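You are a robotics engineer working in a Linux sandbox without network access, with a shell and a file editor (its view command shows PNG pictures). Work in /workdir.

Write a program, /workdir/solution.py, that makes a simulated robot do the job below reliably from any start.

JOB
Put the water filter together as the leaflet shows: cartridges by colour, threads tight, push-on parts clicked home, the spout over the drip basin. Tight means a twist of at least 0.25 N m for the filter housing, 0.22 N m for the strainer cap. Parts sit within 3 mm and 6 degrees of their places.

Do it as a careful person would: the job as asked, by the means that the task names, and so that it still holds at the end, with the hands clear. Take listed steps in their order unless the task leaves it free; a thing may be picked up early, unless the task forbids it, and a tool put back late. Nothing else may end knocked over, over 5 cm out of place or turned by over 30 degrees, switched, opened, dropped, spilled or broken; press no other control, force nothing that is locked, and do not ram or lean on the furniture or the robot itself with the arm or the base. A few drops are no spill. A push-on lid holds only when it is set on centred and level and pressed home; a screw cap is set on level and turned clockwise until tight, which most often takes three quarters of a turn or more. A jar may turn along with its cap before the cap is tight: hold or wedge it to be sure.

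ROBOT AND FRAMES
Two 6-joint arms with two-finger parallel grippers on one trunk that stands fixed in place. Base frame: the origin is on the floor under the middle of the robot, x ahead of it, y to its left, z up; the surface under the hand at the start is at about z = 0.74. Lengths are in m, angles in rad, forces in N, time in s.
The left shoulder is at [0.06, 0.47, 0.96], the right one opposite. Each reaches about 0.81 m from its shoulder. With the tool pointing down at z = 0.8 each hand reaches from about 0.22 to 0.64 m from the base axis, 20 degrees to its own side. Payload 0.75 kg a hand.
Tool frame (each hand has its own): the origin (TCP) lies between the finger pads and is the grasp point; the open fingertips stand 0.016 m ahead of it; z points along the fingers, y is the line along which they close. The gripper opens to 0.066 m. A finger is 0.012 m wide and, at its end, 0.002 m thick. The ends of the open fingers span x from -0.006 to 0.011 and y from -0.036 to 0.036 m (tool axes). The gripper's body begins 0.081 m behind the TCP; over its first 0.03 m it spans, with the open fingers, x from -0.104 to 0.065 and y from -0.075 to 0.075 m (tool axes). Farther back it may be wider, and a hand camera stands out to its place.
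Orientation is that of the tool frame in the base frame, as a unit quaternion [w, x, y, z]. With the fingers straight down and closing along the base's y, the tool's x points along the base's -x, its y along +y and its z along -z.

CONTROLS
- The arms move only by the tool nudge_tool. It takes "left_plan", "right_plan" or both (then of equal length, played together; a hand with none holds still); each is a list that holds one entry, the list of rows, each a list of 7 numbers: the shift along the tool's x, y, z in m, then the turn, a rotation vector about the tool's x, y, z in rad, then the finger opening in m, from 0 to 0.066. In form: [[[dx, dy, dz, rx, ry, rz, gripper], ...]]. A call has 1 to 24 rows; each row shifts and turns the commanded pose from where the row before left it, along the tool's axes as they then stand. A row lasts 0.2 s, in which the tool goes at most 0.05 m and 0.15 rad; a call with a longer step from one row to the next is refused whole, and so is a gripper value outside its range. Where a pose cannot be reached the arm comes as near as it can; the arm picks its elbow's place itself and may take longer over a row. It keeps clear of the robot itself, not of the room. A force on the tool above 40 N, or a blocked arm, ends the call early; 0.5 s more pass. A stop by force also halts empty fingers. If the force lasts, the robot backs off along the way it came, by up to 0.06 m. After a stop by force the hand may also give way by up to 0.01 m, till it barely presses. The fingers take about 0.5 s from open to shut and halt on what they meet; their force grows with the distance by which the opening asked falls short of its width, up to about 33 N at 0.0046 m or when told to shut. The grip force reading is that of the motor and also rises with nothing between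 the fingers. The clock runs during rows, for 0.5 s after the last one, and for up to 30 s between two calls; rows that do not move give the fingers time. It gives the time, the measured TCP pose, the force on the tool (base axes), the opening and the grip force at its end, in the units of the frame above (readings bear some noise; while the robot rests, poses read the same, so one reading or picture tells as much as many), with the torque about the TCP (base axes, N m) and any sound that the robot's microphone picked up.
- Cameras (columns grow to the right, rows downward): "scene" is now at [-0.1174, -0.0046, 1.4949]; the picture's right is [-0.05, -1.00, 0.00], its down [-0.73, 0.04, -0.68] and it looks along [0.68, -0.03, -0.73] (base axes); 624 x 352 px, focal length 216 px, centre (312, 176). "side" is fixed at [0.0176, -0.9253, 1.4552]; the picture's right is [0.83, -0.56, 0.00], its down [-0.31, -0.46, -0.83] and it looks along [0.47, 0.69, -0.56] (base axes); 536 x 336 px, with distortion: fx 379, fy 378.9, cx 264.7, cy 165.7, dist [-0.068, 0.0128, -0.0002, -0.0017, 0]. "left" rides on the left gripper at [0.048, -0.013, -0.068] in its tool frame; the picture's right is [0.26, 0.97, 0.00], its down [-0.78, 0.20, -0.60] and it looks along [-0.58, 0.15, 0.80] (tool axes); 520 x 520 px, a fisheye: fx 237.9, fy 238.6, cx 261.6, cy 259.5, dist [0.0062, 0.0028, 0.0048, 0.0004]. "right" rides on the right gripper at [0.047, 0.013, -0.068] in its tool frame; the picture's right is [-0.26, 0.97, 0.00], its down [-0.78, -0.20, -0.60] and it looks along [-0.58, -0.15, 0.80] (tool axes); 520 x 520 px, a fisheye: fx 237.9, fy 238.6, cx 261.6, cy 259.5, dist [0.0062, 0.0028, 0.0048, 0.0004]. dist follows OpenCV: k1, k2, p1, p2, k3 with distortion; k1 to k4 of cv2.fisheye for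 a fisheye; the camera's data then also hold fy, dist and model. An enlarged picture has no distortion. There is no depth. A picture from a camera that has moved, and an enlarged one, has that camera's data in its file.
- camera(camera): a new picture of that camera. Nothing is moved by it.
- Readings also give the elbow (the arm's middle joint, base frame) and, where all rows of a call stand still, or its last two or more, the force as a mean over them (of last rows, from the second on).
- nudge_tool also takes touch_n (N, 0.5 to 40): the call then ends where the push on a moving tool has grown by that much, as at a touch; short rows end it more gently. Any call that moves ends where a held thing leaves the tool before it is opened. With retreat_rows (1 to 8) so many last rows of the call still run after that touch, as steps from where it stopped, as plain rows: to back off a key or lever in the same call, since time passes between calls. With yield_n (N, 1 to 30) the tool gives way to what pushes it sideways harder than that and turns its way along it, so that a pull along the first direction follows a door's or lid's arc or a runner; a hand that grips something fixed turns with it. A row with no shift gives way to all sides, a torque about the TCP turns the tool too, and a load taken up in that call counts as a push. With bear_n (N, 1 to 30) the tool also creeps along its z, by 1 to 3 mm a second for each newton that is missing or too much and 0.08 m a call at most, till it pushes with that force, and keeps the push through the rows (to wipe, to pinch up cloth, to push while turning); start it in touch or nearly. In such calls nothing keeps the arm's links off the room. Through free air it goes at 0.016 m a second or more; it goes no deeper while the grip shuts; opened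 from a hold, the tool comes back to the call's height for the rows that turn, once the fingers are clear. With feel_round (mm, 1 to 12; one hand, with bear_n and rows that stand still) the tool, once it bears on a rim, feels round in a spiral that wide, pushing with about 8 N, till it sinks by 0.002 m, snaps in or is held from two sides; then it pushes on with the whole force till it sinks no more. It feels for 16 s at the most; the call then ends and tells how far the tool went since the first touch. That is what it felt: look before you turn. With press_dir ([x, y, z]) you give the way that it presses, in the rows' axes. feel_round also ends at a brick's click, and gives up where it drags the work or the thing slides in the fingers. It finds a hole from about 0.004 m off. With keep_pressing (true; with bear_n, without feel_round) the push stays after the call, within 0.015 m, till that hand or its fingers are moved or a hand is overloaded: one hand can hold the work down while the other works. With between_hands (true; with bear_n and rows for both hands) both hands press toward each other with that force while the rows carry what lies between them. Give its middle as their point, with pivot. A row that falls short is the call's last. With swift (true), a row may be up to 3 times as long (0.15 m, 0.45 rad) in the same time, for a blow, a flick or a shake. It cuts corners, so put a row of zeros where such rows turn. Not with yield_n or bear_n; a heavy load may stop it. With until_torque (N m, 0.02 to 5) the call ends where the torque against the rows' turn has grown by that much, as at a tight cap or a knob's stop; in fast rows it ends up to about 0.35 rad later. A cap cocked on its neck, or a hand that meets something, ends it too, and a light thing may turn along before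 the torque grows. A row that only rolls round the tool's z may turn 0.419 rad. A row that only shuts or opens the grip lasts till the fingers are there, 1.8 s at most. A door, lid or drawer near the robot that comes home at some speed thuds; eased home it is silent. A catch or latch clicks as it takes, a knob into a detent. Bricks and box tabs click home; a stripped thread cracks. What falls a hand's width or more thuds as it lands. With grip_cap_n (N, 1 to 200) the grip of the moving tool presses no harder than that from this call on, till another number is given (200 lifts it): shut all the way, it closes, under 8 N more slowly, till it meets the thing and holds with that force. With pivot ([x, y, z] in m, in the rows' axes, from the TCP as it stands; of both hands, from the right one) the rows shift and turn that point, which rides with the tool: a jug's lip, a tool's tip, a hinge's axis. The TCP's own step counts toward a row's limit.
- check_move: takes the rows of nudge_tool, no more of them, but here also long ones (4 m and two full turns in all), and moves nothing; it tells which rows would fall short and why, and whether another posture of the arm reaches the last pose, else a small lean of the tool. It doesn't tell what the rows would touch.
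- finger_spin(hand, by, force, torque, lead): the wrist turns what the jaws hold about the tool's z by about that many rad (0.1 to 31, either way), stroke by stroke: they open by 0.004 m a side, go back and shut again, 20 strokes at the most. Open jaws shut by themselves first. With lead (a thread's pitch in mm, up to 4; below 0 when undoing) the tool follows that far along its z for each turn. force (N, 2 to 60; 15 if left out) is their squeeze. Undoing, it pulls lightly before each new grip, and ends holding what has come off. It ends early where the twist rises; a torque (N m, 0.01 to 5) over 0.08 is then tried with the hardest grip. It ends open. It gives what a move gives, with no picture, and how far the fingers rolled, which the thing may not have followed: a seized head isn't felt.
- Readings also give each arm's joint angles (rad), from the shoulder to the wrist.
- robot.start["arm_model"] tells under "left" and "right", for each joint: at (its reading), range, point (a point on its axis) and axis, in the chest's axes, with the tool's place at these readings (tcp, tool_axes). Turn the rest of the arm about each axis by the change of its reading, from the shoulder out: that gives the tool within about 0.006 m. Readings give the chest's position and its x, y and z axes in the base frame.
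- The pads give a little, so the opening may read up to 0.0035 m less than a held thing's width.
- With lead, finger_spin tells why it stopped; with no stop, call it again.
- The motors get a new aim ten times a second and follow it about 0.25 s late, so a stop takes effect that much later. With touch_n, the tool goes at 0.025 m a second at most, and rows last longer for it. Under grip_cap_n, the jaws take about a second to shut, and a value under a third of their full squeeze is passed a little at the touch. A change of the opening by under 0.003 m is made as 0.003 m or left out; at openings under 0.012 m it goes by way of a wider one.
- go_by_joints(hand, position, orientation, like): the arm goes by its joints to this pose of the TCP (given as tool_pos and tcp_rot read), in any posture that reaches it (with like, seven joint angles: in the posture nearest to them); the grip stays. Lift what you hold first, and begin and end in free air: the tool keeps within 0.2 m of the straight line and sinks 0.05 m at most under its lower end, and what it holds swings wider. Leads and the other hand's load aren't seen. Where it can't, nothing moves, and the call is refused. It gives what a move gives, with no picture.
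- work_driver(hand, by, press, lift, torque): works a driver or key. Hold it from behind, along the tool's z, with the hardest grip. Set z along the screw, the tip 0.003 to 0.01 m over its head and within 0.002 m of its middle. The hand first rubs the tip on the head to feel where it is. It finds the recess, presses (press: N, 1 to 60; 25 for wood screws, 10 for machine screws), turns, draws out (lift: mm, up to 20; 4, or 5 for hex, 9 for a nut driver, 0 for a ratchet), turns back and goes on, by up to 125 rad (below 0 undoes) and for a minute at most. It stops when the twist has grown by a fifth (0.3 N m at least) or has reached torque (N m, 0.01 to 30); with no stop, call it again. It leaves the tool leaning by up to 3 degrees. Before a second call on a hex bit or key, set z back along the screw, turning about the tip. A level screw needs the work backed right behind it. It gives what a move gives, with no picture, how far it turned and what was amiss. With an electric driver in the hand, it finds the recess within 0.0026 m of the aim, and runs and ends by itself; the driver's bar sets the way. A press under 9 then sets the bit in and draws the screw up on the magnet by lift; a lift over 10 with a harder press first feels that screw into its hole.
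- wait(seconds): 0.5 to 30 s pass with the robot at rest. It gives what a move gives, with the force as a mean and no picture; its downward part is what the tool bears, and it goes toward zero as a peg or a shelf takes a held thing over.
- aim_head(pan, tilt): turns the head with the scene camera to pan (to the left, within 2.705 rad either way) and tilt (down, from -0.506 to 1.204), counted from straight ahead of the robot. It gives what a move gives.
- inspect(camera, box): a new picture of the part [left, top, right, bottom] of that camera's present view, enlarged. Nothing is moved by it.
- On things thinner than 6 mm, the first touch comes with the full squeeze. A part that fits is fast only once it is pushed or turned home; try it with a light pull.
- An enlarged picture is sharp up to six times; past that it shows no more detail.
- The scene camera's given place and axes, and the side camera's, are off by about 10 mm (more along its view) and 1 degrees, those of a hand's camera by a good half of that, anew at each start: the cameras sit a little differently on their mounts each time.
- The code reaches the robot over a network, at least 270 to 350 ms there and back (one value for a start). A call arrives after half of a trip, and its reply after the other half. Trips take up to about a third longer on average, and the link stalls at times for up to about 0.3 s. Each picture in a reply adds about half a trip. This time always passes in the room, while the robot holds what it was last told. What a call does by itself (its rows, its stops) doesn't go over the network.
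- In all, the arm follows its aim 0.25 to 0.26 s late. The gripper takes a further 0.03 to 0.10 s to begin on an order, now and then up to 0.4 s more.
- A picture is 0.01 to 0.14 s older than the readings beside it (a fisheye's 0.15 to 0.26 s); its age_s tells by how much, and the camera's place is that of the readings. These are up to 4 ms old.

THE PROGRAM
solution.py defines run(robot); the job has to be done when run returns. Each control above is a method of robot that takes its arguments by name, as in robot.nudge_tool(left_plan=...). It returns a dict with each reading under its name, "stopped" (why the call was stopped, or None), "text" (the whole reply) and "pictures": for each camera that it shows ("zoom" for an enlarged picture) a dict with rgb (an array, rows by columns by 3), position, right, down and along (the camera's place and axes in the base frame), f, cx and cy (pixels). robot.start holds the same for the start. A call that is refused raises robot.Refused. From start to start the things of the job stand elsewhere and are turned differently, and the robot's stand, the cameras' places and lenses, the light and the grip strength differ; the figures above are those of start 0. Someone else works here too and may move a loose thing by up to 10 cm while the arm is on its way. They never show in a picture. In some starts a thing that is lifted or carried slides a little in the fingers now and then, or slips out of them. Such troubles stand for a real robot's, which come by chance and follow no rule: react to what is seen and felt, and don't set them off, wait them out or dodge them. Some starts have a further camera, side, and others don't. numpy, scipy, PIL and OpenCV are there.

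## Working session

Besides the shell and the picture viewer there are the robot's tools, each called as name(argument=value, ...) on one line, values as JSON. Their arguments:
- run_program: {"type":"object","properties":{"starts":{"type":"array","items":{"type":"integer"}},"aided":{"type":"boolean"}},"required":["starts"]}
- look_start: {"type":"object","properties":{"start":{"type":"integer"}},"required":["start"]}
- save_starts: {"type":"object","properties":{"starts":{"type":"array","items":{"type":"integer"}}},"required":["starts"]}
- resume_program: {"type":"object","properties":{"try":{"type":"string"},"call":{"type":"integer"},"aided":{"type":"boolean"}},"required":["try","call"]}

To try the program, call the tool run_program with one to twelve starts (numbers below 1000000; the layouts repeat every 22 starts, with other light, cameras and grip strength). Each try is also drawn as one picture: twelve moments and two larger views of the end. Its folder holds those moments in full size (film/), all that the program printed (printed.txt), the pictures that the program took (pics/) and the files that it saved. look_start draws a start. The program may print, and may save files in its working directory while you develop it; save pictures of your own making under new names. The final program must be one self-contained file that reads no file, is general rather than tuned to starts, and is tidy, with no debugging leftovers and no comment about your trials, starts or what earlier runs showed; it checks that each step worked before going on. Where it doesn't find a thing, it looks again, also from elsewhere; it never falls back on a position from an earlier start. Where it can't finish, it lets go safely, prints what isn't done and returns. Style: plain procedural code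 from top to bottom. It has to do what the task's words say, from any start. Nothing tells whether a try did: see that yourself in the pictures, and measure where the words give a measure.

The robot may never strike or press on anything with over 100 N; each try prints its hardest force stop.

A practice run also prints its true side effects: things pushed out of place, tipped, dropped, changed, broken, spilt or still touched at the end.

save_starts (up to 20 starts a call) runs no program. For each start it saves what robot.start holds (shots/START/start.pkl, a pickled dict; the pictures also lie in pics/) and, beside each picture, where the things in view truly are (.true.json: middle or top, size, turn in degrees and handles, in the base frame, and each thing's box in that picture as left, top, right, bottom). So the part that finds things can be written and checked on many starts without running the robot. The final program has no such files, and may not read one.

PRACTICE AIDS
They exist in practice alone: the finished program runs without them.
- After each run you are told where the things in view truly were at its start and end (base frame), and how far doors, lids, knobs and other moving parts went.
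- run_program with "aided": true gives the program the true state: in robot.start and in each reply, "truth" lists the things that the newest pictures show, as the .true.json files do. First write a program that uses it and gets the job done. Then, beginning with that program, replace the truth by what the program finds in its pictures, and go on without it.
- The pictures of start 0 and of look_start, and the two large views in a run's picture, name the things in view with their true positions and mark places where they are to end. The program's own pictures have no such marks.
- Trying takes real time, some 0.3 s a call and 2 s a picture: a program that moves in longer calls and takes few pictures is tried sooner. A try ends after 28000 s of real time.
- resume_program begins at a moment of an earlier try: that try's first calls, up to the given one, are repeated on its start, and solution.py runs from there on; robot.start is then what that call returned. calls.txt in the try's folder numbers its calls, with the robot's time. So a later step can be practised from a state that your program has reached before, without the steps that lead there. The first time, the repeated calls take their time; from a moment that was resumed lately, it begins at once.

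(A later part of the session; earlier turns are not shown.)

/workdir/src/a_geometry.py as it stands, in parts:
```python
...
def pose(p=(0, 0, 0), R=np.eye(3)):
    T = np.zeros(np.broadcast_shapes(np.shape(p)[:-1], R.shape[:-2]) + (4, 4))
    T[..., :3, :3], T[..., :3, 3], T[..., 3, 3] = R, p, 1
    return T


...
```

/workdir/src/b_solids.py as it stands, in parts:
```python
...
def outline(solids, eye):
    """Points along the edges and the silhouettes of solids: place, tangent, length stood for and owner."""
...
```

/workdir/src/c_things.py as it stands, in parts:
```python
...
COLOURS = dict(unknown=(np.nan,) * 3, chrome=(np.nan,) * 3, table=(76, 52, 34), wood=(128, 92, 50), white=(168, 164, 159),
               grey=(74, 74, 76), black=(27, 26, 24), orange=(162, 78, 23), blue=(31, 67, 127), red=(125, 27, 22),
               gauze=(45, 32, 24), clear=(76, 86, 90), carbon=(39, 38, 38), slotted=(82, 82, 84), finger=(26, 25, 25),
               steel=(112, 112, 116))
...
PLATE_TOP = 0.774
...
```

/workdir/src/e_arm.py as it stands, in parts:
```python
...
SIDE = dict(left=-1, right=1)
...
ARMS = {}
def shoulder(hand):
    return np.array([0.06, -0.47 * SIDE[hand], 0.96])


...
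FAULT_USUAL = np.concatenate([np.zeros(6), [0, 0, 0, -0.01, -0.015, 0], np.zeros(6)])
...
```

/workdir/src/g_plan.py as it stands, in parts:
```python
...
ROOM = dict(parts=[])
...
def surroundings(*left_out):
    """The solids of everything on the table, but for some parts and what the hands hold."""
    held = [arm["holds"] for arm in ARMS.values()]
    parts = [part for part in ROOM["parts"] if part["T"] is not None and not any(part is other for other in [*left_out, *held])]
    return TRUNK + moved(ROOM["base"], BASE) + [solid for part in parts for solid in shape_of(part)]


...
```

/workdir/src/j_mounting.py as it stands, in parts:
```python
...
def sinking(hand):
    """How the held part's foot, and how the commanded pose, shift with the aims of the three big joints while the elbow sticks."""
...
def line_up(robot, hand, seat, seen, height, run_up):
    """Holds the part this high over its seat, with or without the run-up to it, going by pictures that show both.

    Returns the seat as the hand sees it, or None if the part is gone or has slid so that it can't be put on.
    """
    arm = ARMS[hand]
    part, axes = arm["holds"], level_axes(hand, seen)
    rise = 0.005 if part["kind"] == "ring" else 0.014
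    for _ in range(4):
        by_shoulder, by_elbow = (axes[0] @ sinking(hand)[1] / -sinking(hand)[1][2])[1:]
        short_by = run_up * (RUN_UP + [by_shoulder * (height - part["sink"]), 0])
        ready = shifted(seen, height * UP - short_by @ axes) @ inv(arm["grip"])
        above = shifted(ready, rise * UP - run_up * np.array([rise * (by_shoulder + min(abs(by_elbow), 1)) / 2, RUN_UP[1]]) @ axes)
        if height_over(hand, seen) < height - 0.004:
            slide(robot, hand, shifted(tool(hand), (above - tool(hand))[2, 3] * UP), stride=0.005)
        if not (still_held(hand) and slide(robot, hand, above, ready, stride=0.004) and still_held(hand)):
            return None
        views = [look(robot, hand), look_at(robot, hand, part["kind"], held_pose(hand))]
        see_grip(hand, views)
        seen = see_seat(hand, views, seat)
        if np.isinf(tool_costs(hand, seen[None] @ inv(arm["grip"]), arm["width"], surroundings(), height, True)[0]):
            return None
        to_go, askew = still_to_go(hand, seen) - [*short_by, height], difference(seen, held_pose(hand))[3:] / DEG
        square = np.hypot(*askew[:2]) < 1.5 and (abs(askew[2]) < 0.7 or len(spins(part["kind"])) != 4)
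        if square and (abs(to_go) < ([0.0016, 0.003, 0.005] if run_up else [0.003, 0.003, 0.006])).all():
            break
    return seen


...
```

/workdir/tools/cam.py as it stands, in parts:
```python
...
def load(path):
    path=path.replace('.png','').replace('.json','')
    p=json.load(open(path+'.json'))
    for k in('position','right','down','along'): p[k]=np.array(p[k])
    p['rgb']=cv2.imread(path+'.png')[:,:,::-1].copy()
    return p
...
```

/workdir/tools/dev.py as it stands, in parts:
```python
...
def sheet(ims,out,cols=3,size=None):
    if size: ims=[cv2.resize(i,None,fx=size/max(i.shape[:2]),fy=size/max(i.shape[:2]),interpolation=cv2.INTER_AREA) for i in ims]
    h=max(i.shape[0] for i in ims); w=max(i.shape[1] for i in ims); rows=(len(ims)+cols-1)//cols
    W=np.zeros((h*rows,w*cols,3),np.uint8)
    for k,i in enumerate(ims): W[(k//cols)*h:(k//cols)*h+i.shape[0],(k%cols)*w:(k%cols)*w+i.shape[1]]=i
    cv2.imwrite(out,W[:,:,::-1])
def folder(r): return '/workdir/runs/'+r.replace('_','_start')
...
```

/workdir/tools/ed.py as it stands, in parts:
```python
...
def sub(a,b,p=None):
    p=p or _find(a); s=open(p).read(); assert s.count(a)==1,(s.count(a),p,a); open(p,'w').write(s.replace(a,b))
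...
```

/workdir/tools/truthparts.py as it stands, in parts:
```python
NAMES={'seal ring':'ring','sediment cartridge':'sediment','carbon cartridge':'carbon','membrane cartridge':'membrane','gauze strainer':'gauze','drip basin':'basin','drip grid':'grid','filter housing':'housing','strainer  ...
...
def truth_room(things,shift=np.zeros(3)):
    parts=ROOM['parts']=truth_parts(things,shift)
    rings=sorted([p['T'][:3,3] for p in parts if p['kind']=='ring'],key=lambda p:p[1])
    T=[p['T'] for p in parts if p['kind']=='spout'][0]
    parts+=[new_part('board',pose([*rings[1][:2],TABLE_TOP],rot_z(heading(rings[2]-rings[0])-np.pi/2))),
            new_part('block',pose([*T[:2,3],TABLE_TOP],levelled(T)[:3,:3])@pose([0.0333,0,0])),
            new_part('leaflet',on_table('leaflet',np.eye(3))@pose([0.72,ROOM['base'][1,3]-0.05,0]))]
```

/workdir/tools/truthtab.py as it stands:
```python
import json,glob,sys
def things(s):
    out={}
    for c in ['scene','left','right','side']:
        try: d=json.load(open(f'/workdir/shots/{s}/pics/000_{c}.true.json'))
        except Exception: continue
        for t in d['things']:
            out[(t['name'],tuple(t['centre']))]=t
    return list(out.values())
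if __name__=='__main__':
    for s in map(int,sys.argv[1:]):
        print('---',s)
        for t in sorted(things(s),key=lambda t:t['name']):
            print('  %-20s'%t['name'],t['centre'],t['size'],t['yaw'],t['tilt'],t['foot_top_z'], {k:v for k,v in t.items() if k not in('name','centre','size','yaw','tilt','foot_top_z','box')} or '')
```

```bash
cd /workdir; cat exp/trace.py; cat tools/ed.py; cat tools/lg.sh
```

```text
# ---- development only: tracing of the steps
LOWERLOG = open('lowerlog.txt', 'w', buffering=1)
def tru(kind, T):
    robot = DEV['robot']
    if not robot.truth or T is None: return ''
    c = [t for t in robot.truth if NAMES.get(t['name']) == kind]
    if not c: return 'true?'
    t = min(c, key=lambda t: np.linalg.norm(np.array(t['centre']) - T[:3, 3]))
    return 'true %d %d %d t%d y%d' % (*np.round(np.array(t['centre']) * 1e3), t['tilt'], t['yaw'])
def fm(v, k=1e3, f='%.1f'): return '(' + ' '.join(f % x for x in np.ravel(v) * k) + ')'
def at_(T): return 'None' if T is None else fm(T[:3, 3], f='%.0f') + ('' if T[2, 2] > 0.995 else 't%d' % (np.arccos(T[2, 2]) / DEG))
def traced(name, before=None):
    def deco(after):
        f = globals()[name]
        def g(*a, **kw):
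            b = before(*a, **kw) if before else None
            t0 = time.process_time(); r = f(*a, **kw); DEV['dt'] = time.process_time() - t0; DEV['b'] = b
            try: line = after(r, *a, **kw)
            except Exception: line = traceback.format_exc()
            if line is not None: say('[%d %ds] %s %s' % (DEV['robot'].n, DEV['robot'].clock, name, line))
            return r
        globals()[name] = g
    return deco
def ori(hand, T): return '%d/%d' % (np.arccos(-T[2, 2]) / DEG, wrap(heading(T[:3, 2]) - heading(T[:3, 3] - shoulder(hand))) / DEG)
@traced('find_base')
def _(r, robot): return '%s %s %.1f' % (r, at_(ROOM.get('base')), heading(ROOM['base'][:3, 0]) / DEG if r else 0)
@traced('learn_arm')
def _(r, robot, h):
    arm = ARMS[h]; DEV['fits'] = h == 'right'
    return '%s %s n%d rms %s off %s stand %s' % (h, r, len(arm['sightings']), fm(learn_faults(h).std(0), 1) if r else '', fm(arm['faults'][:6], 1 / DEG), fm(arm['faults'][12:15]))
@traced('survey', lambda robot: [p['T'] for p in ROOM['parts']])
def _(r, robot): return '%.0fs ' % DEV['dt'] + ' '.join('%s%s' % (p['kind'], at_(p['T'])) for p, T in zip(ROOM['parts'], DEV['b']) if p['T'] is None or (T is not None and p['T'] is not T) or (T is None and DEV.get('fits')))
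@traced('find_again')
def _(r, robot, part): return '%s %s' % (part['kind'], at_(part['T']))
@traced('plan_grip')
def _(r, part): return part['kind'] + ' ' + at_(part['T']) + (' NONE' if r is None else ' %s w%d %s via %s c%.1f' % (r[0], r[2] * 1e3, ori(r[0], r[1]), None if r[3] is None else at_(r[3]), r[4])) + (' %.0fs' % DEV['dt'] if DEV['dt'] > 5 else '')
@traced('plan_rescue')
def _(r, part, coming): return None if r is None else '%s %s %s to %s %.0fs' % (part['kind'], at_(part['T']), r[0], at_(r[3]), DEV['dt'])
@traced('locate', lambda robot, hand, part: part['T'])
def _(r, robot, hand, part): return None if r and np.linalg.norm((part['T'] - DEV['b'])[:3, 3]) < 0.008 else '%s %s -> %s' % (r, at_(DEV['b']), at_(part['T']))
@traced('take')
def _(r, robot, hand, part, at, width): return '%s gap %.1f %s' % (r, ARMS[hand]['gap'] * 1e3, tru(part['kind'], at)) if not r or abs(ARMS[hand]['gap'] - width + 0.002) > 0.003 else None
@traced('still_held', lambda hand: ARMS[hand]['holds'])
def _(r, hand): return 'LOST' if DEV['b'] is not None and not r else None
@traced('slide')
def _(r, robot, hand, *goals, **kw): return None if r else 'HELD BACK %s' % fm((tool(hand) - goals[-1])[:3, 3])
@traced('see_grip', lambda hand, views: ARMS[hand]['grip'])
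def _(r, hand, views):
    d = difference(ARMS[hand]['grip'], DEV['b'])
    if np.linalg.norm(d[:3]) > 0.0025 or np.linalg.norm(d[3:]) > 3 * DEG: return '%s%s' % (fm(d[:3]), fm(d[3:], 1 / DEG))
@traced('see_base', lambda hand, views: ROOM['base'])
def _(r, hand, views):
    if r is DEV['b']: return 'HIDDEN'
    d = difference(r, DEV['b'])
    if np.linalg.norm(d[:3]) > 0.005 or abs(d[5]) > 1.5 * DEG: return '%s %s' % (fm(d[:3]), fm(d[3:], 1 / DEG))
@traced('line_up', lambda robot, *a: robot.n)
def _(r, robot, hand, seat, *a):
    DEV['lined'] = '%s c%d' % (ori(hand, tool(hand)), robot.n - DEV['b'])
    if r is not None:
        part = ARMS[hand]['holds']; nominal = r @ inv(seat) @ part['seat']
        DEV['hover'] = (part, true_at(part['kind'], r), level_axes(hand, r), (nominal - held_pose(hand))[:3, 3])
    return 'NONE' if r is None else None
def true_at(kind, T):
    c = [np.array(t['centre']) for t in DEV['robot'].truth or [] if NAMES.get(t['name']) == kind]
    return min(c, key=lambda p: np.linalg.norm(p - T[:3, 3])) if c else None
_still_to_go = still_to_go
def still_to_go(hand, T):
    r = _still_to_go(hand, T); DEV.setdefault('togo', []).append(r); return r
@traced('lower', lambda robot, hand, T: (DEV.update(togo=[]), ARMS[hand]['holds'])[1])
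def _(r, robot, hand, T):
    part, g = DEV['b'], DEV['togo']
    print(robot.n, part['kind'], hand, DEV['lined'], '%.1f' % (r * 1e3), *[fm(x) for x in g], file=LOWERLOG)
    return '%s %.1f of %.0f %s %s' % (DEV['lined'], r * 1e3, part['sink'] * 1e3, ''.join(fm(x) for x in g[:3]), tru(part['kind'], T) if r > 0.003 else '')
@traced('seated')
def _(r, robot, hand, part, *a):
    hover, now = DEV.pop('hover', [None]), true_at(part['kind'], seat_of(part))
    bias = ' bias %s' % fm(np.vstack([hover[2], UP]) @ (now - hover[1] - hover[3])) if r and hover[0] is part and now is not None and hover[1] is not None else ''
    return '%s %s %s%s' % (r, None if part['T'] is None else fm((part['T'] - seat_of(part))[:3, 3]) + ' t%.1f turn %.0f' % (np.arccos(min(part['T'][2, 2], 1)) / DEG, turn_left(part) / DEG), tru(part['kind'], seat_of(part)), bias)
@traced('widest_swing')
def _(r, part, angle): return 'NONE' if r is None else '%s w%d n%d %s..%s' % (r[0], r[1] * 1e3, len(r[2]) - 1, ori(r[0], ROOM['base'] @ r[2][0]), ori(r[0], ROOM['base'] @ r[2][-1]))
@traced('pressing_pose')
def _(r, part): return 'NONE' if r is None else r[0] + ' ' + ori(r[0], ROOM['base'] @ r[1])
@traced('push')
def _(r, robot, hand, point, force):
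    c = CALLS[-2]['reply']; return '%d F %s moved %s' % (force, fm(c[hand + '_ft_force'], 1, '%.0f'), fm(np.array(c[hand + '_tool_pos']) - CALLS[-3]['reply'].get(hand + '_tool_pos', 0)))
@traced('stroke')
def _(r, robot, hand, axis, steps, twist_wanted):
    c = [c for c in CALLS[-3:] if 'until_torque' in c['kw']][-1]['reply']
    DEV.setdefault('strokes', []).append('%d%s:%d' % (r[0] / DEG, '!' * r[1], 100 * c[hand + '_torque'][2]))
@traced('screwed_down')
def _(r, robot, hand, part): return '%.1f after %s base %s %.1f %s' % (r * 1e3, ' '.join(DEV.pop('strokes', [])), fm((ROOM['base'] - ROOM['home'])[:2, 3]), heading((inv(ROOM['home']) @ ROOM['base'])[:3, 0]) / DEG, tru(part['kind'], seat_of(part)))
@traced('screw_tight')
def _(r, robot, part): return None if r else 'FAILED ' + ' '.join(DEV.pop('strokes', []))
@traced('press_home')
def _(r, robot, part): return '%s %s' % (r, tru(part['kind'], seat_of(part)))
@traced('put_down', lambda robot, hand, place=None: ARMS[hand]['holds'])
def _(r, robot, hand, place=None): return at_(DEV['b']['T'])
@traced('mount_part')
def _(r, robot, part): checkpoint(robot); return '%s %s =====' % (part['kind'], r)
@traced('get_ready')
def _(r, robot): checkpoint(robot); return '%s =====' % r
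_run = run
def run(robot):
    robot = DEV['robot'] = Logged(robot)
    try: _run(robot)
    except Exception: say(traceback.format_exc()); print('CRASH', traceback.format_exc()[-600:])
    finally: FITFILE.close(); say('end [%d] %ds cpu %d' % (robot.n, robot.clock, time.process_time())); dump()
import glob
def _find(a):
    hits=[p for p in sorted(glob.glob('/workdir/src/*.py')) if a in open(p).read()]
    assert len(hits)==1,(hits,a); return hits[0]
def sub(a,b,p=None):
    p=p or _find(a); s=open(p).read(); assert s.count(a)==1,(s.count(a),p,a); open(p,'w').write(s.replace(a,b))
def between(a,b,new,p=None):
    p=p or _find(a); s=open(p).read(); i=s.index(a); j=s.index(b,i+1) if b else len(s); open(p,'w').write(s[:i]+new+s[j:])
def redef(name,new):
    """replaces the def called name"""
    import re
    p=_find('def %s('%name); s=open(p).read(); i=s.index('def %s('%name); m=re.search(r'\n\n\n(?=\S)',s[i:]); j=i+m.start() if m else len(s.rstrip())
    open(p,'w').write(s[:i]+new.strip('\n')+s[j:])
#!/bin/bash
# lg.sh run_start [from-pattern] : compact log
sed -n '/get_ready/,$p' /workdir/runs/${1/_/_start}/log.txt | sed 's/nudge_tool stopped=stopped in //; s/; the commanded.*//; s/\([0-9]\) \([0-9]*\)s\]/\1]/' | awk '/plan_grip/{h=$0; next} {if(h)print h; h=""; print}' | cut -c1-${2:-140}
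```

```bash
cd /workdir; cat > /tmp/e1.py <<'EOF'
exec(open('/workdir/tools/ed.py').read())
sub('''        by_shoulder, by_elbow = (axes[0] @ sinking(hand)[1] / -sinking(hand)[1][2])[1:]
''','''        shifts = sinking(hand)[1][:, 1:]
        by_shoulder, by_elbow = np.clip(axes[0] @ shifts / -shifts[2], -1, 1)
''')
sub('rise * (by_shoulder + min(abs(by_elbow), 1)) / 2','rise * (by_shoulder + by_elbow) / 2')
EOF
python3 /tmp/e1.py; (timeout 560 python3 tools/plantest.py 8 14 15 16 17 > /tmp/pt1.txt 2>&1 &) ; timeout 560 python3 tools/plantest.py 8 18 19 20 21 > /tmp/pt2.txt 2>&1; sleep 5; cut -c1-170 /tmp/pt1.txt /tmp/pt2.txt
```

```text
--- layout 14 [0.54 0.1 ] 19
knob     0.75,-0.26 NO PLAN press l 14/-3  3s
--- layout 15 [0.58 0.05] 19
--- layout 16 [ 0.57 -0.08] 19
housing  0.78,0.29 NO PLAN swing r 112 14/56  4s
--- layout 17 [0.55 0.03] 19
--- layout 18 [0.56 0.03] 19
housing  0.50,0.27 | l w38 7/139 (1.1) > 82/-61^ (9.5) swing l 80 14/38  20s
--- layout 19 [0.57 0.03] 19
--- layout 20 [0.57 0.04] 19
--- layout 21 [0.58 0.03] 19
```

```bash
cd /workdir; (timeout 560 python3 tools/plantest.py 8 0 1 2 > /tmp/pt1.txt 2>&1 &) ; timeout 560 python3 tools/plantest.py 8 5 10 13 > /tmp/pt2.txt 2>&1; sleep 15; cut -c1-170 /tmp/pt1.txt /tmp/pt2.txt; cat tools/truthparts.py; cat tools/dev.py | head -70
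```

```text
--- layout 0 [ 0.56 -0.02] 19
housing  0.80,0.44 NO PLAN swing r 64 14/32  3s
--- layout 1 [ 0.57 -0.02] 19
elbow    0.68,0.18 NO PLAN press l 7/-2  5s
--- layout 2 [ 0.55 -0.08] 19
elbow    0.72,0.18 NO PLAN press l 14/3  4s
--- layout 5 [0.56 0.09] 19
elbow    0.75,0.53 NO PLAN press l 7/-11  5s
--- layout 10 [ 0.55 -0.06] 19
basin    0.72,-0.56 NO PLAN  1s
--- layout 13 [ 0.53 -0.02] 19
   rescue membrane [0.68 0.04] left 59/-12 to [ 0.27 -0.03  0.78]
elbow    0.66,0.33 | l w30 23/40 (0.8) > 23/-73 (0.7) @0.33,-0.00 | l w30 28/106 (1.8) > 67/-41^ (8.0) swivel -90:12 22/48 press l 0/45  11s
NAMES={'seal ring':'ring','sediment cartridge':'sediment','carbon cartridge':'carbon','membrane cartridge':'membrane','gauze strainer':'gauze','drip basin':'basin','drip grid':'grid','filter housing':'housing','strainer cap':'cap','inlet elbow':'elbow','tap knob':'knob','swan-neck spout':'spout'}
def new_part(kind,T): return dict(kind=kind,T=T,last=T,on=False,level=True,missed=[])
def truth_parts(things,shift=np.zeros(3)):
    out=[]
    for t in things:
        if t['name'] not in NAMES: continue
        k=NAMES[t['name']]; y=t['yaw']*DEG; R=rot_z(y)@rot_y(t['tilt']*DEG); p=np.array(t['centre'],float)
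        if k=='elbow' and t['tilt']>45: R=rot_z(y-np.pi/2)@rot_y(t['tilt']*DEG)@rot_z(-np.pi/2)
        if k=='elbow': p=p-R@[0.0048,0,0]
        if k=='spout': R=rot_z(y-np.pi/2)@rot_y(t['tilt']*DEG); p=p-R@[0.0395,0,0.081]
        out.append(new_part(k,pose(p+shift,R)))
    return out
def truth_room(things,shift=np.zeros(3)):
    parts=ROOM['parts']=truth_parts(things,shift)
    rings=sorted([p['T'][:3,3] for p in parts if p['kind']=='ring'],key=lambda p:p[1])
    T=[p['T'] for p in parts if p['kind']=='spout'][0]
    parts+=[new_part('board',pose([*rings[1][:2],TABLE_TOP],rot_z(heading(rings[2]-rings[0])-np.pi/2))),
            new_part('block',pose([*T[:2,3],TABLE_TOP],levelled(T)[:3,:3])@pose([0.0333,0,0])),
            new_part('leaflet',on_table('leaflet',np.eye(3))@pose([0.72,ROOM['base'][1,3]-0.05,0]))]
import glob,pickle,sys,os,json
_src=''.join(open(f).read()+'\n' for f in sorted(glob.glob('/workdir/src/*.py')))
exec(compile(_src,'built','exec'),globals())
np.set_printoptions(precision=4,suppress=True,linewidth=200)
def load_pic(path):
    path=path.replace('.png','').replace('.json','')
    p=json.load(open(path+'.json'))
    for k in('position','right','down','along'): p[k]=np.array(p[k])
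    p['rgb']=cv2.imread(path+'.png')[:,:,::-1].copy()
    return p
def overlay(view,solids,others=(),scale=2,gain=1.3,crop=False,img=None,col=(0,255,0)):
    im=cv2.resize(np.uint8(np.clip(view['image']*gain,0,255)),None,fx=scale,fy=scale,interpolation=cv2.INTER_CUBIC) if img is None else img
    e=visible_edges(view,solids,list(others))
    for p,s in zip(e['pixels'],e['step']):
        q=(p+0.5)*scale-0.5
        cv2.circle(im,(int(round(q[0]*16)),int(round(q[1]*16))),12,col if not np.isnan(s[0]) else (255,0,255),-1,cv2.LINE_AA,4)
    if crop and len(e['pixels']):
        lo=np.maximum((e['pixels'].min(0)-15)*scale,0).astype(int); hi=((e['pixels'].max(0)+15)*scale).astype(int)
        im=im[lo[1]:hi[1],lo[0]:hi[0]]
    return im
def sheet(ims,out,cols=3,size=None):
    if size: ims=[cv2.resize(i,None,fx=size/max(i.shape[:2]),fy=size/max(i.shape[:2]),interpolation=cv2.INTER_AREA) for i in ims]
    h=max(i.shape[0] for i in ims); w=max(i.shape[1] for i in ims); rows=(len(ims)+cols-1)//cols
    W=np.zeros((h*rows,w*cols,3),np.uint8)
    for k,i in enumerate(ims): W[(k//cols)*h:(k//cols)*h+i.shape[0],(k%cols)*w:(k%cols)*w+i.shape[1]]=i
    cv2.imwrite(out,W[:,:,::-1])
def folder(r): return '/workdir/runs/'+r.replace('_','_start')
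_FC={}
def load_fits(r):
    if r not in _FC:
        _FC.clear(); _FC[r]=[]; f=open(folder(r)+'/fits.pkl','rb')
        while True:
            try: _FC[r].append(pickle.load(f))
            except Exception: break
    return _FC[r]
def load_fit(r,k):
    F=dict(load_fits(r)[k]); F['views']=[dict(make_view(load_pic(pic_of(r,v['tag'].split('_')[0]))),**v) for v in F['views']]; return F
def load_ck(r,n):
    arms,room,_,heard=pickle.load(open(folder(r)+'/ck_%d.pkl'%n,'rb')); ARMS.update(arms); ROOM.update(room); HEARD.update(heard)
sys.path.insert(0,'/workdir/tools'); from picmap import pic_of
def survey_view(r,first):
    """the mosaic of a survey whose first tile is this call; needs ROOM['scene_error']"""
    return classify(mosaic([scene_view(load_pic(pic_of(r,first+k))) for k in range(6)]))
```

```bash
cd /workdir; cat > /tmp/far.py <<'EOF'
exec(open('/workdir/tools/dev.py').read()); exec(open('/workdir/tools/truthparts.py').read())
from truthtab import things
for s in range(40):
    out=[]
    for t in things(s):
        if t['name'] in NAMES:
            p=np.array(t['centre']); d=min(np.linalg.norm((p-shoulder(h))[:2]) for h in SIDE)
            if d>0.675: out.append('%s(%.2f,%.2f z%.0f t%d y%d) %.3f'%(NAMES[t['name']],p[0],p[1],p[2]*1e3,t['tilt'],t['yaw'],d))
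    if s<22 or any('hous' in o for o in out): print(s,'; '.join(out))
EOF
python3 /tmp/far.py
```

```text
0 housing(0.80,0.44 z769 t90 y69) 0.742; knob(0.69,-0.14 z751 t0 y136) 0.714
1 elbow(0.68,0.18 z750 t96 y99) 0.683
2 housing(0.75,0.40 z769 t90 y178) 0.695; housing(0.73,0.28 z769 t90 y-53) 0.695; elbow(0.72,0.18 z750 t96 y98) 0.721
3 
4 spout(0.76,-0.33 z835 t3 y-24) 0.714
5 housing(0.76,0.34 z769 t90 y-169) 0.715; elbow(0.75,0.52 z750 t96 y130) 0.692
6 housing(0.79,0.45 z769 t90 y114) 0.725
7 housing(0.77,0.29 z769 t90 y95) 0.734
8 grid(0.76,-0.50 z750 t0 y84) 0.696; housing(0.67,0.16 z769 t90 y89) 0.680
9 membrane(0.66,0.12 z784 t0 y101) 0.699
10 
11 housing(0.73,0.31 z769 t90 y-141) 0.692
12 carbon(0.76,0.31 z784 t0 y-161) 0.715; grid(0.74,-0.47 z750 t0 y85) 0.676; spout(0.75,-0.31 z835 t3 y-23) 0.708
13 membrane(0.68,0.04 z784 t0 y-177) 0.751; housing(0.72,0.18 z805 t0 y-50) 0.715
14 knob(0.75,-0.26 z751 t0 y45) 0.719
15 housing(0.67,0.15 z769 t90 y86) 0.686; housing(0.81,0.38 z769 t90 y-176) 0.757
16 housing(0.78,0.29 z769 t90 y-35) 0.739; spout(0.75,-0.39 z835 t3 y9) 0.697
17 housing(0.75,0.40 z769 t90 y-15) 0.695
18 carbon(0.74,0.38 z784 t0 y-148) 0.683; grid(0.76,-0.46 z750 t0 y-149) 0.702; spout(0.74,-0.34 z835 t3 y-28) 0.690
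19 housing(0.76,0.37 z769 t90 y-166) 0.708
20 sediment(0.75,0.27 z784 t0 y-55) 0.722; basin(0.74,-0.45 z750 t0 y-160) 0.685; spout(0.76,-0.33 z835 t3 y-27) 0.711
21 gauze(0.72,0.27 z756 t0 y-97) 0.688; elbow(0.77,0.41 z750 t96 y-164) 0.716
22 housing(0.80,0.44 z769 t90 y69) 0.742; knob(0.69,-0.14 z751 t0 y136) 0.714
24 housing(0.75,0.40 z769 t90 y178) 0.695; housing(0.73,0.28 z769 t90 y-53) 0.695; elbow(0.72,0.18 z750 t96 y98) 0.721
27 housing(0.76,0.34 z769 t90 y-169) 0.715; elbow(0.75,0.52 z750 t96 y130) 0.692
28 housing(0.79,0.45 z769 t90 y114) 0.725
29 housing(0.77,0.29 z769 t90 y95) 0.734
30 grid(0.76,-0.50 z750 t0 y84) 0.696; housing(0.67,0.16 z769 t90 y89) 0.680
33 housing(0.73,0.31 z769 t90 y-141) 0.692
35 membrane(0.68,0.04 z784 t0 y-177) 0.751; housing(0.72,0.18 z805 t0 y-50) 0.715
37 housing(0.67,0.15 z769 t90 y86) 0.686; housing(0.81,0.38 z769 t90 y-176) 0.757
38 housing(0.78,0.29 z769 t90 y-35) 0.739; spout(0.75,-0.39 z835 t3 y9) 0.697
39 housing(0.75,0.40 z769 t90 y-15) 0.695
```

```bash
cd /workdir; cat > tools/topview.py <<'EOF'
def topview(extra=(),k=520,label=''):
    im=np.full((int(0.78*k),int(1.5*k),3),255,np.uint8)
    px=lambda p:np.int32(np.stack([(0.75-p[...,1])*k,(0.93-p[...,0])*k],-1))
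    for h in SIDE:
        for r in (0.65,0.73): cv2.circle(im,tuple(map(int,px(shoulder(h)))),int(r*k),(220,220,220),1)
    for s in sorted(list(surroundings())+list(extra),key=lambda s:s['T'][2,3]):
        pts=outline([s],s['T'][:3,3]+[0.01,0.01,5])[0]
        if len(pts)<3: continue
        c=COLOURS[s['colour']]; c=(150,150,190) if np.isnan(c[0]) else tuple(min(int(x*1.3),235) for x in c)
        cv2.fillConvexPoly(im,cv2.convexHull(px(pts)),c); cv2.polylines(im,[cv2.convexHull(px(pts))],True,(0,0,0),1)
    cv2.putText(im,str(label),(5,20),0,0.6,(0,0,0),1); return im
EOF
cat > /tmp/tv.py <<'EOF'
exec(open('/workdir/tools/dev.py').read()); exec(open('/workdir/tools/truthparts.py').read()); exec(open('/workdir/tools/topview.py').read())
from truthtab import things
for h in SIDE: ARMS[h]=dict(faults=FAULT_USUAL,holds=None)
bases=pickle.load(open('/workdir/view/bases.pkl','rb')); ims=[]
for s in (0,1,2,5,10,14,16,7):
    ROOM['base']=pose([*bases[s][:2,3],PLATE_TOP],bases[s][:3,:3]); truth_room(things(s)); ims.append(topview(label=s))
sheet(ims,'view/a.png',2)
m=0
for r in ('023_69','023_70','023_73','023_77'):
    C=pickle.load(open(folder(r)+'/calls.pkl','rb'))
    print(r,[max(c['reply'][h+'_joint angles'][1] for c in C if isinstance(c.get('reply'),dict) and h+'_joint angles' in c['reply']) for h in SIDE])
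st=pickle.load(open('shots/0/start.pkl','rb')); print([j['range'] for j in st['arm_model']['right']['joints']] if 'joints' in st['arm_model']['right'] else st['arm_model']['right'])
EOF
python3 /tmp/tv.py
```

```text
023_69 [1.091, 1.18]
023_70 [0.958, 1.103]
023_73 [1.072, 1.119]
023_77 [1.061, 1.133]
{'at': [1.0561, 0.28554, 0.0, 1.18211, 0.0007, 1.69663, 1.04982], 'range': [[-3.05433, 3.05433], [-1.81514, 1.22173], [0.0, 0.0], [0.03491, 3.10669], [-3.05433, 3.05433], [-1.8326, 2.19911], [-3.05433, 3.05433]], 'point': [[0.06, -0.47, -0.0481], [0.06, -0.47, 0.0], [0.06, -0.47, 0.0], [0.1297, -0.3467, 0.2711], [0.2276, -0.1735, 0.2917], [0.2766, -0.0869, 0.3019], [0.2754, -0.089, 0.1972]], 'axis': [[0.0, 0.0, 1.0], [-0.8705, 0.4922, 0.0], [0.0, 0.0, 0.0], [-0.8705, 0.4922, 0.0], [0.4896, 0.8659, 0.1029], [-0.8705, 0.4921, 0.0006], [-0.0118, -0.0196, -0.9997]], 'slides': [False, False, False, False, False, False, False], 'tcp': [0.2743, -0.0909, 0.1022], 'tool_axes': [[-0.9999, -0.0056, 0.0111], [-0.0058, 0.9998, -0.0195], [-0.011, -0.0196, -0.9997]]}
```

View /workdir/view/a.png

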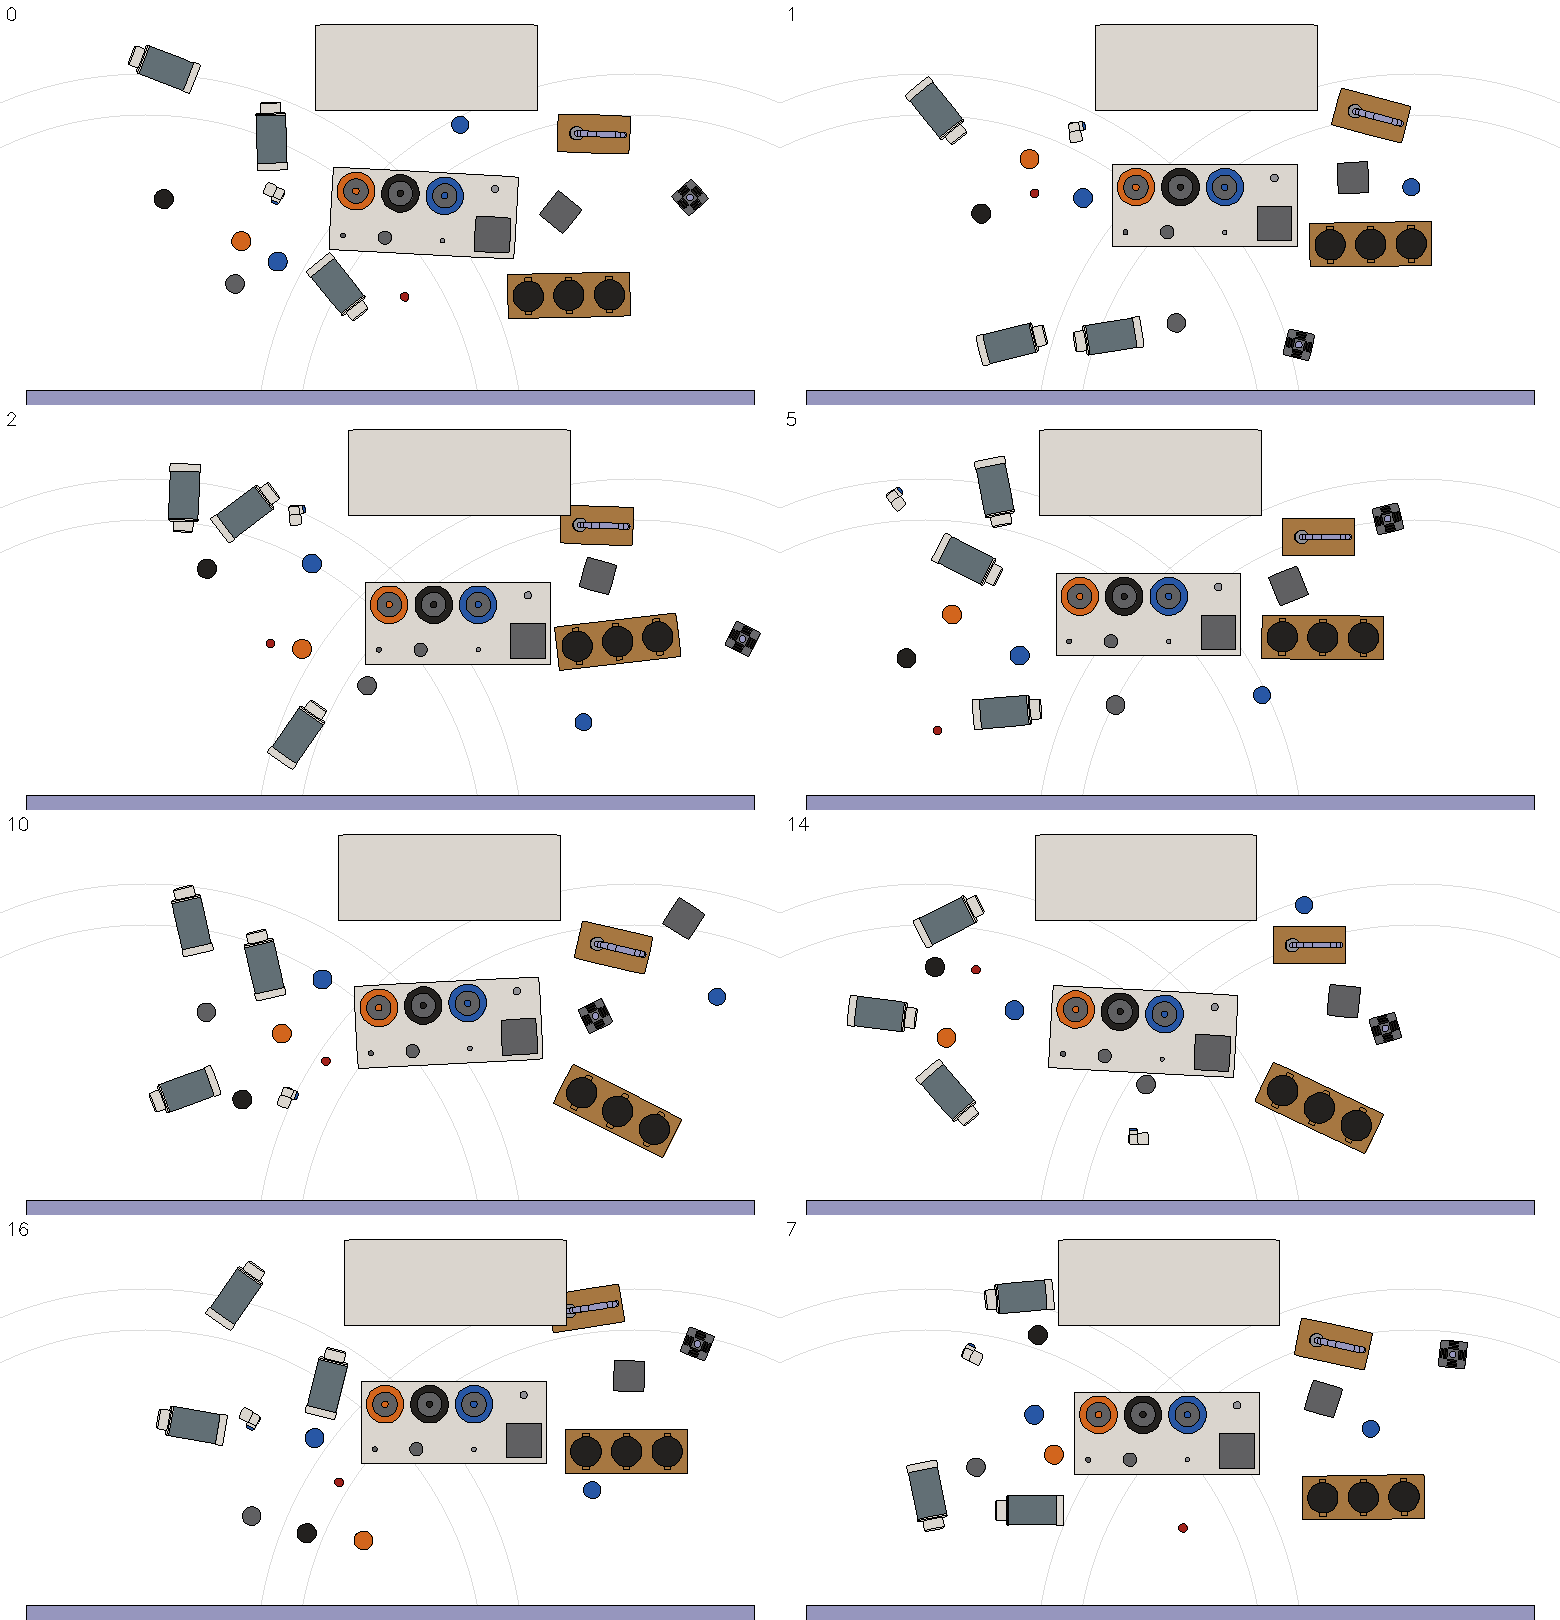

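```bash
cd /workdir; cat src/a_geometry.py | sed -n 1,104p | grep -n "^def \|^[A-Z]" ; grep -n "^def " src/b_solids.py src/d_pictures.py; cat tools/build.py; sed -n '/^def pose/,/^def /p' src/a_geometry.py; sed -n '/^def shifted/,/^def /p' src/a_geometry.py
```

```text
12:DEG = np.pi / 180
13:UP = np.array([0.0, 0.0, 1.0])
16:def turn(vector):
20:def turn_vector(R):
24:def rot(axis, angle):
33:def rot_x(angle):
37:def rot_y(angle):
41:def rot_z(angle):
45:def pose(p=(0, 0, 0), R=np.eye(3)):
51:def inv(T):
55:def apply(T, points):
60:def shifted(T, by):
64:def turned_about(centre, R):
69:def unit(v):
73:def wrap(angle, period=2 * np.pi):
77:def heading(v):
81:def angle_between(a, b):
85:def turn_onto(a, b):
90:def twist(u, centre):
95:def difference(goal, T):
100:def levelled(T):
src/b_solids.py:4:def cyl(radius, z0, z1, colour, at=(0, 0), hole=0.0, frame=None, top=None):
src/b_solids.py:11:def capped(radius, z0, z1, bevel, colour, at=(0, 0), hole=0.0, frame=None):
src/b_solids.py:16:def box(hx, hy, z0, z1, colour, at=(0, 0), hole=0.0, frame=None, flare=(0, 0)):
src/b_solids.py:22:def bulk(solid):
src/b_solids.py:27:def moved(T, solids):
src/b_solids.py:31:def span(o, d, half, solid):
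src/b_solids.py:47:def cast(solids, eye, rays):
src/b_solids.py:69:def outline(solids, eye):
src/b_solids.py:100:def distance_to(solids, points):
src/d_pictures.py:4:def make_view(picture):
src/d_pictures.py:20:def project(view, points):
src/d_pictures.py:30:def sample(image, pixels, how=cv2.INTER_LINEAR):
src/d_pictures.py:36:def in_view(view, points):
src/d_pictures.py:40:def shade(solids, eye, rays):
src/d_pictures.py:47:def visible_edges(view, solids, others):
src/d_pictures.py:71:def edge_profiles(view, edges, reach):
src/d_pictures.py:92:def settle_edges(J, where, score, weight, u, prior_at, blurs):
src/d_pictures.py:103:def fit(views, solids, others, centre, freedom, reach=12, rounds=3):
src/d_pictures.py:138:def free_motions(shift, angle):
import glob,sys
s=''.join(open(f).read().rstrip()+'\n\n\n' for f in sorted(glob.glob('/workdir/src/*.py'))+sys.argv[1:]).rstrip()+'\n'
compile(s,'solution','exec'); open('/workdir/solution.py','w').write(s); print(len(s.splitlines()),'lines')
def pose(p=(0, 0, 0), R=np.eye(3)):
    T = np.zeros(np.broadcast_shapes(np.shape(p)[:-1], R.shape[:-2]) + (4, 4))
    T[..., :3, :3], T[..., :3, 3], T[..., 3, 3] = R, p, 1
    return T


def inv(T):
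def shifted(T, by):
    return pose(by) @ T


def turned_about(centre, R):
```

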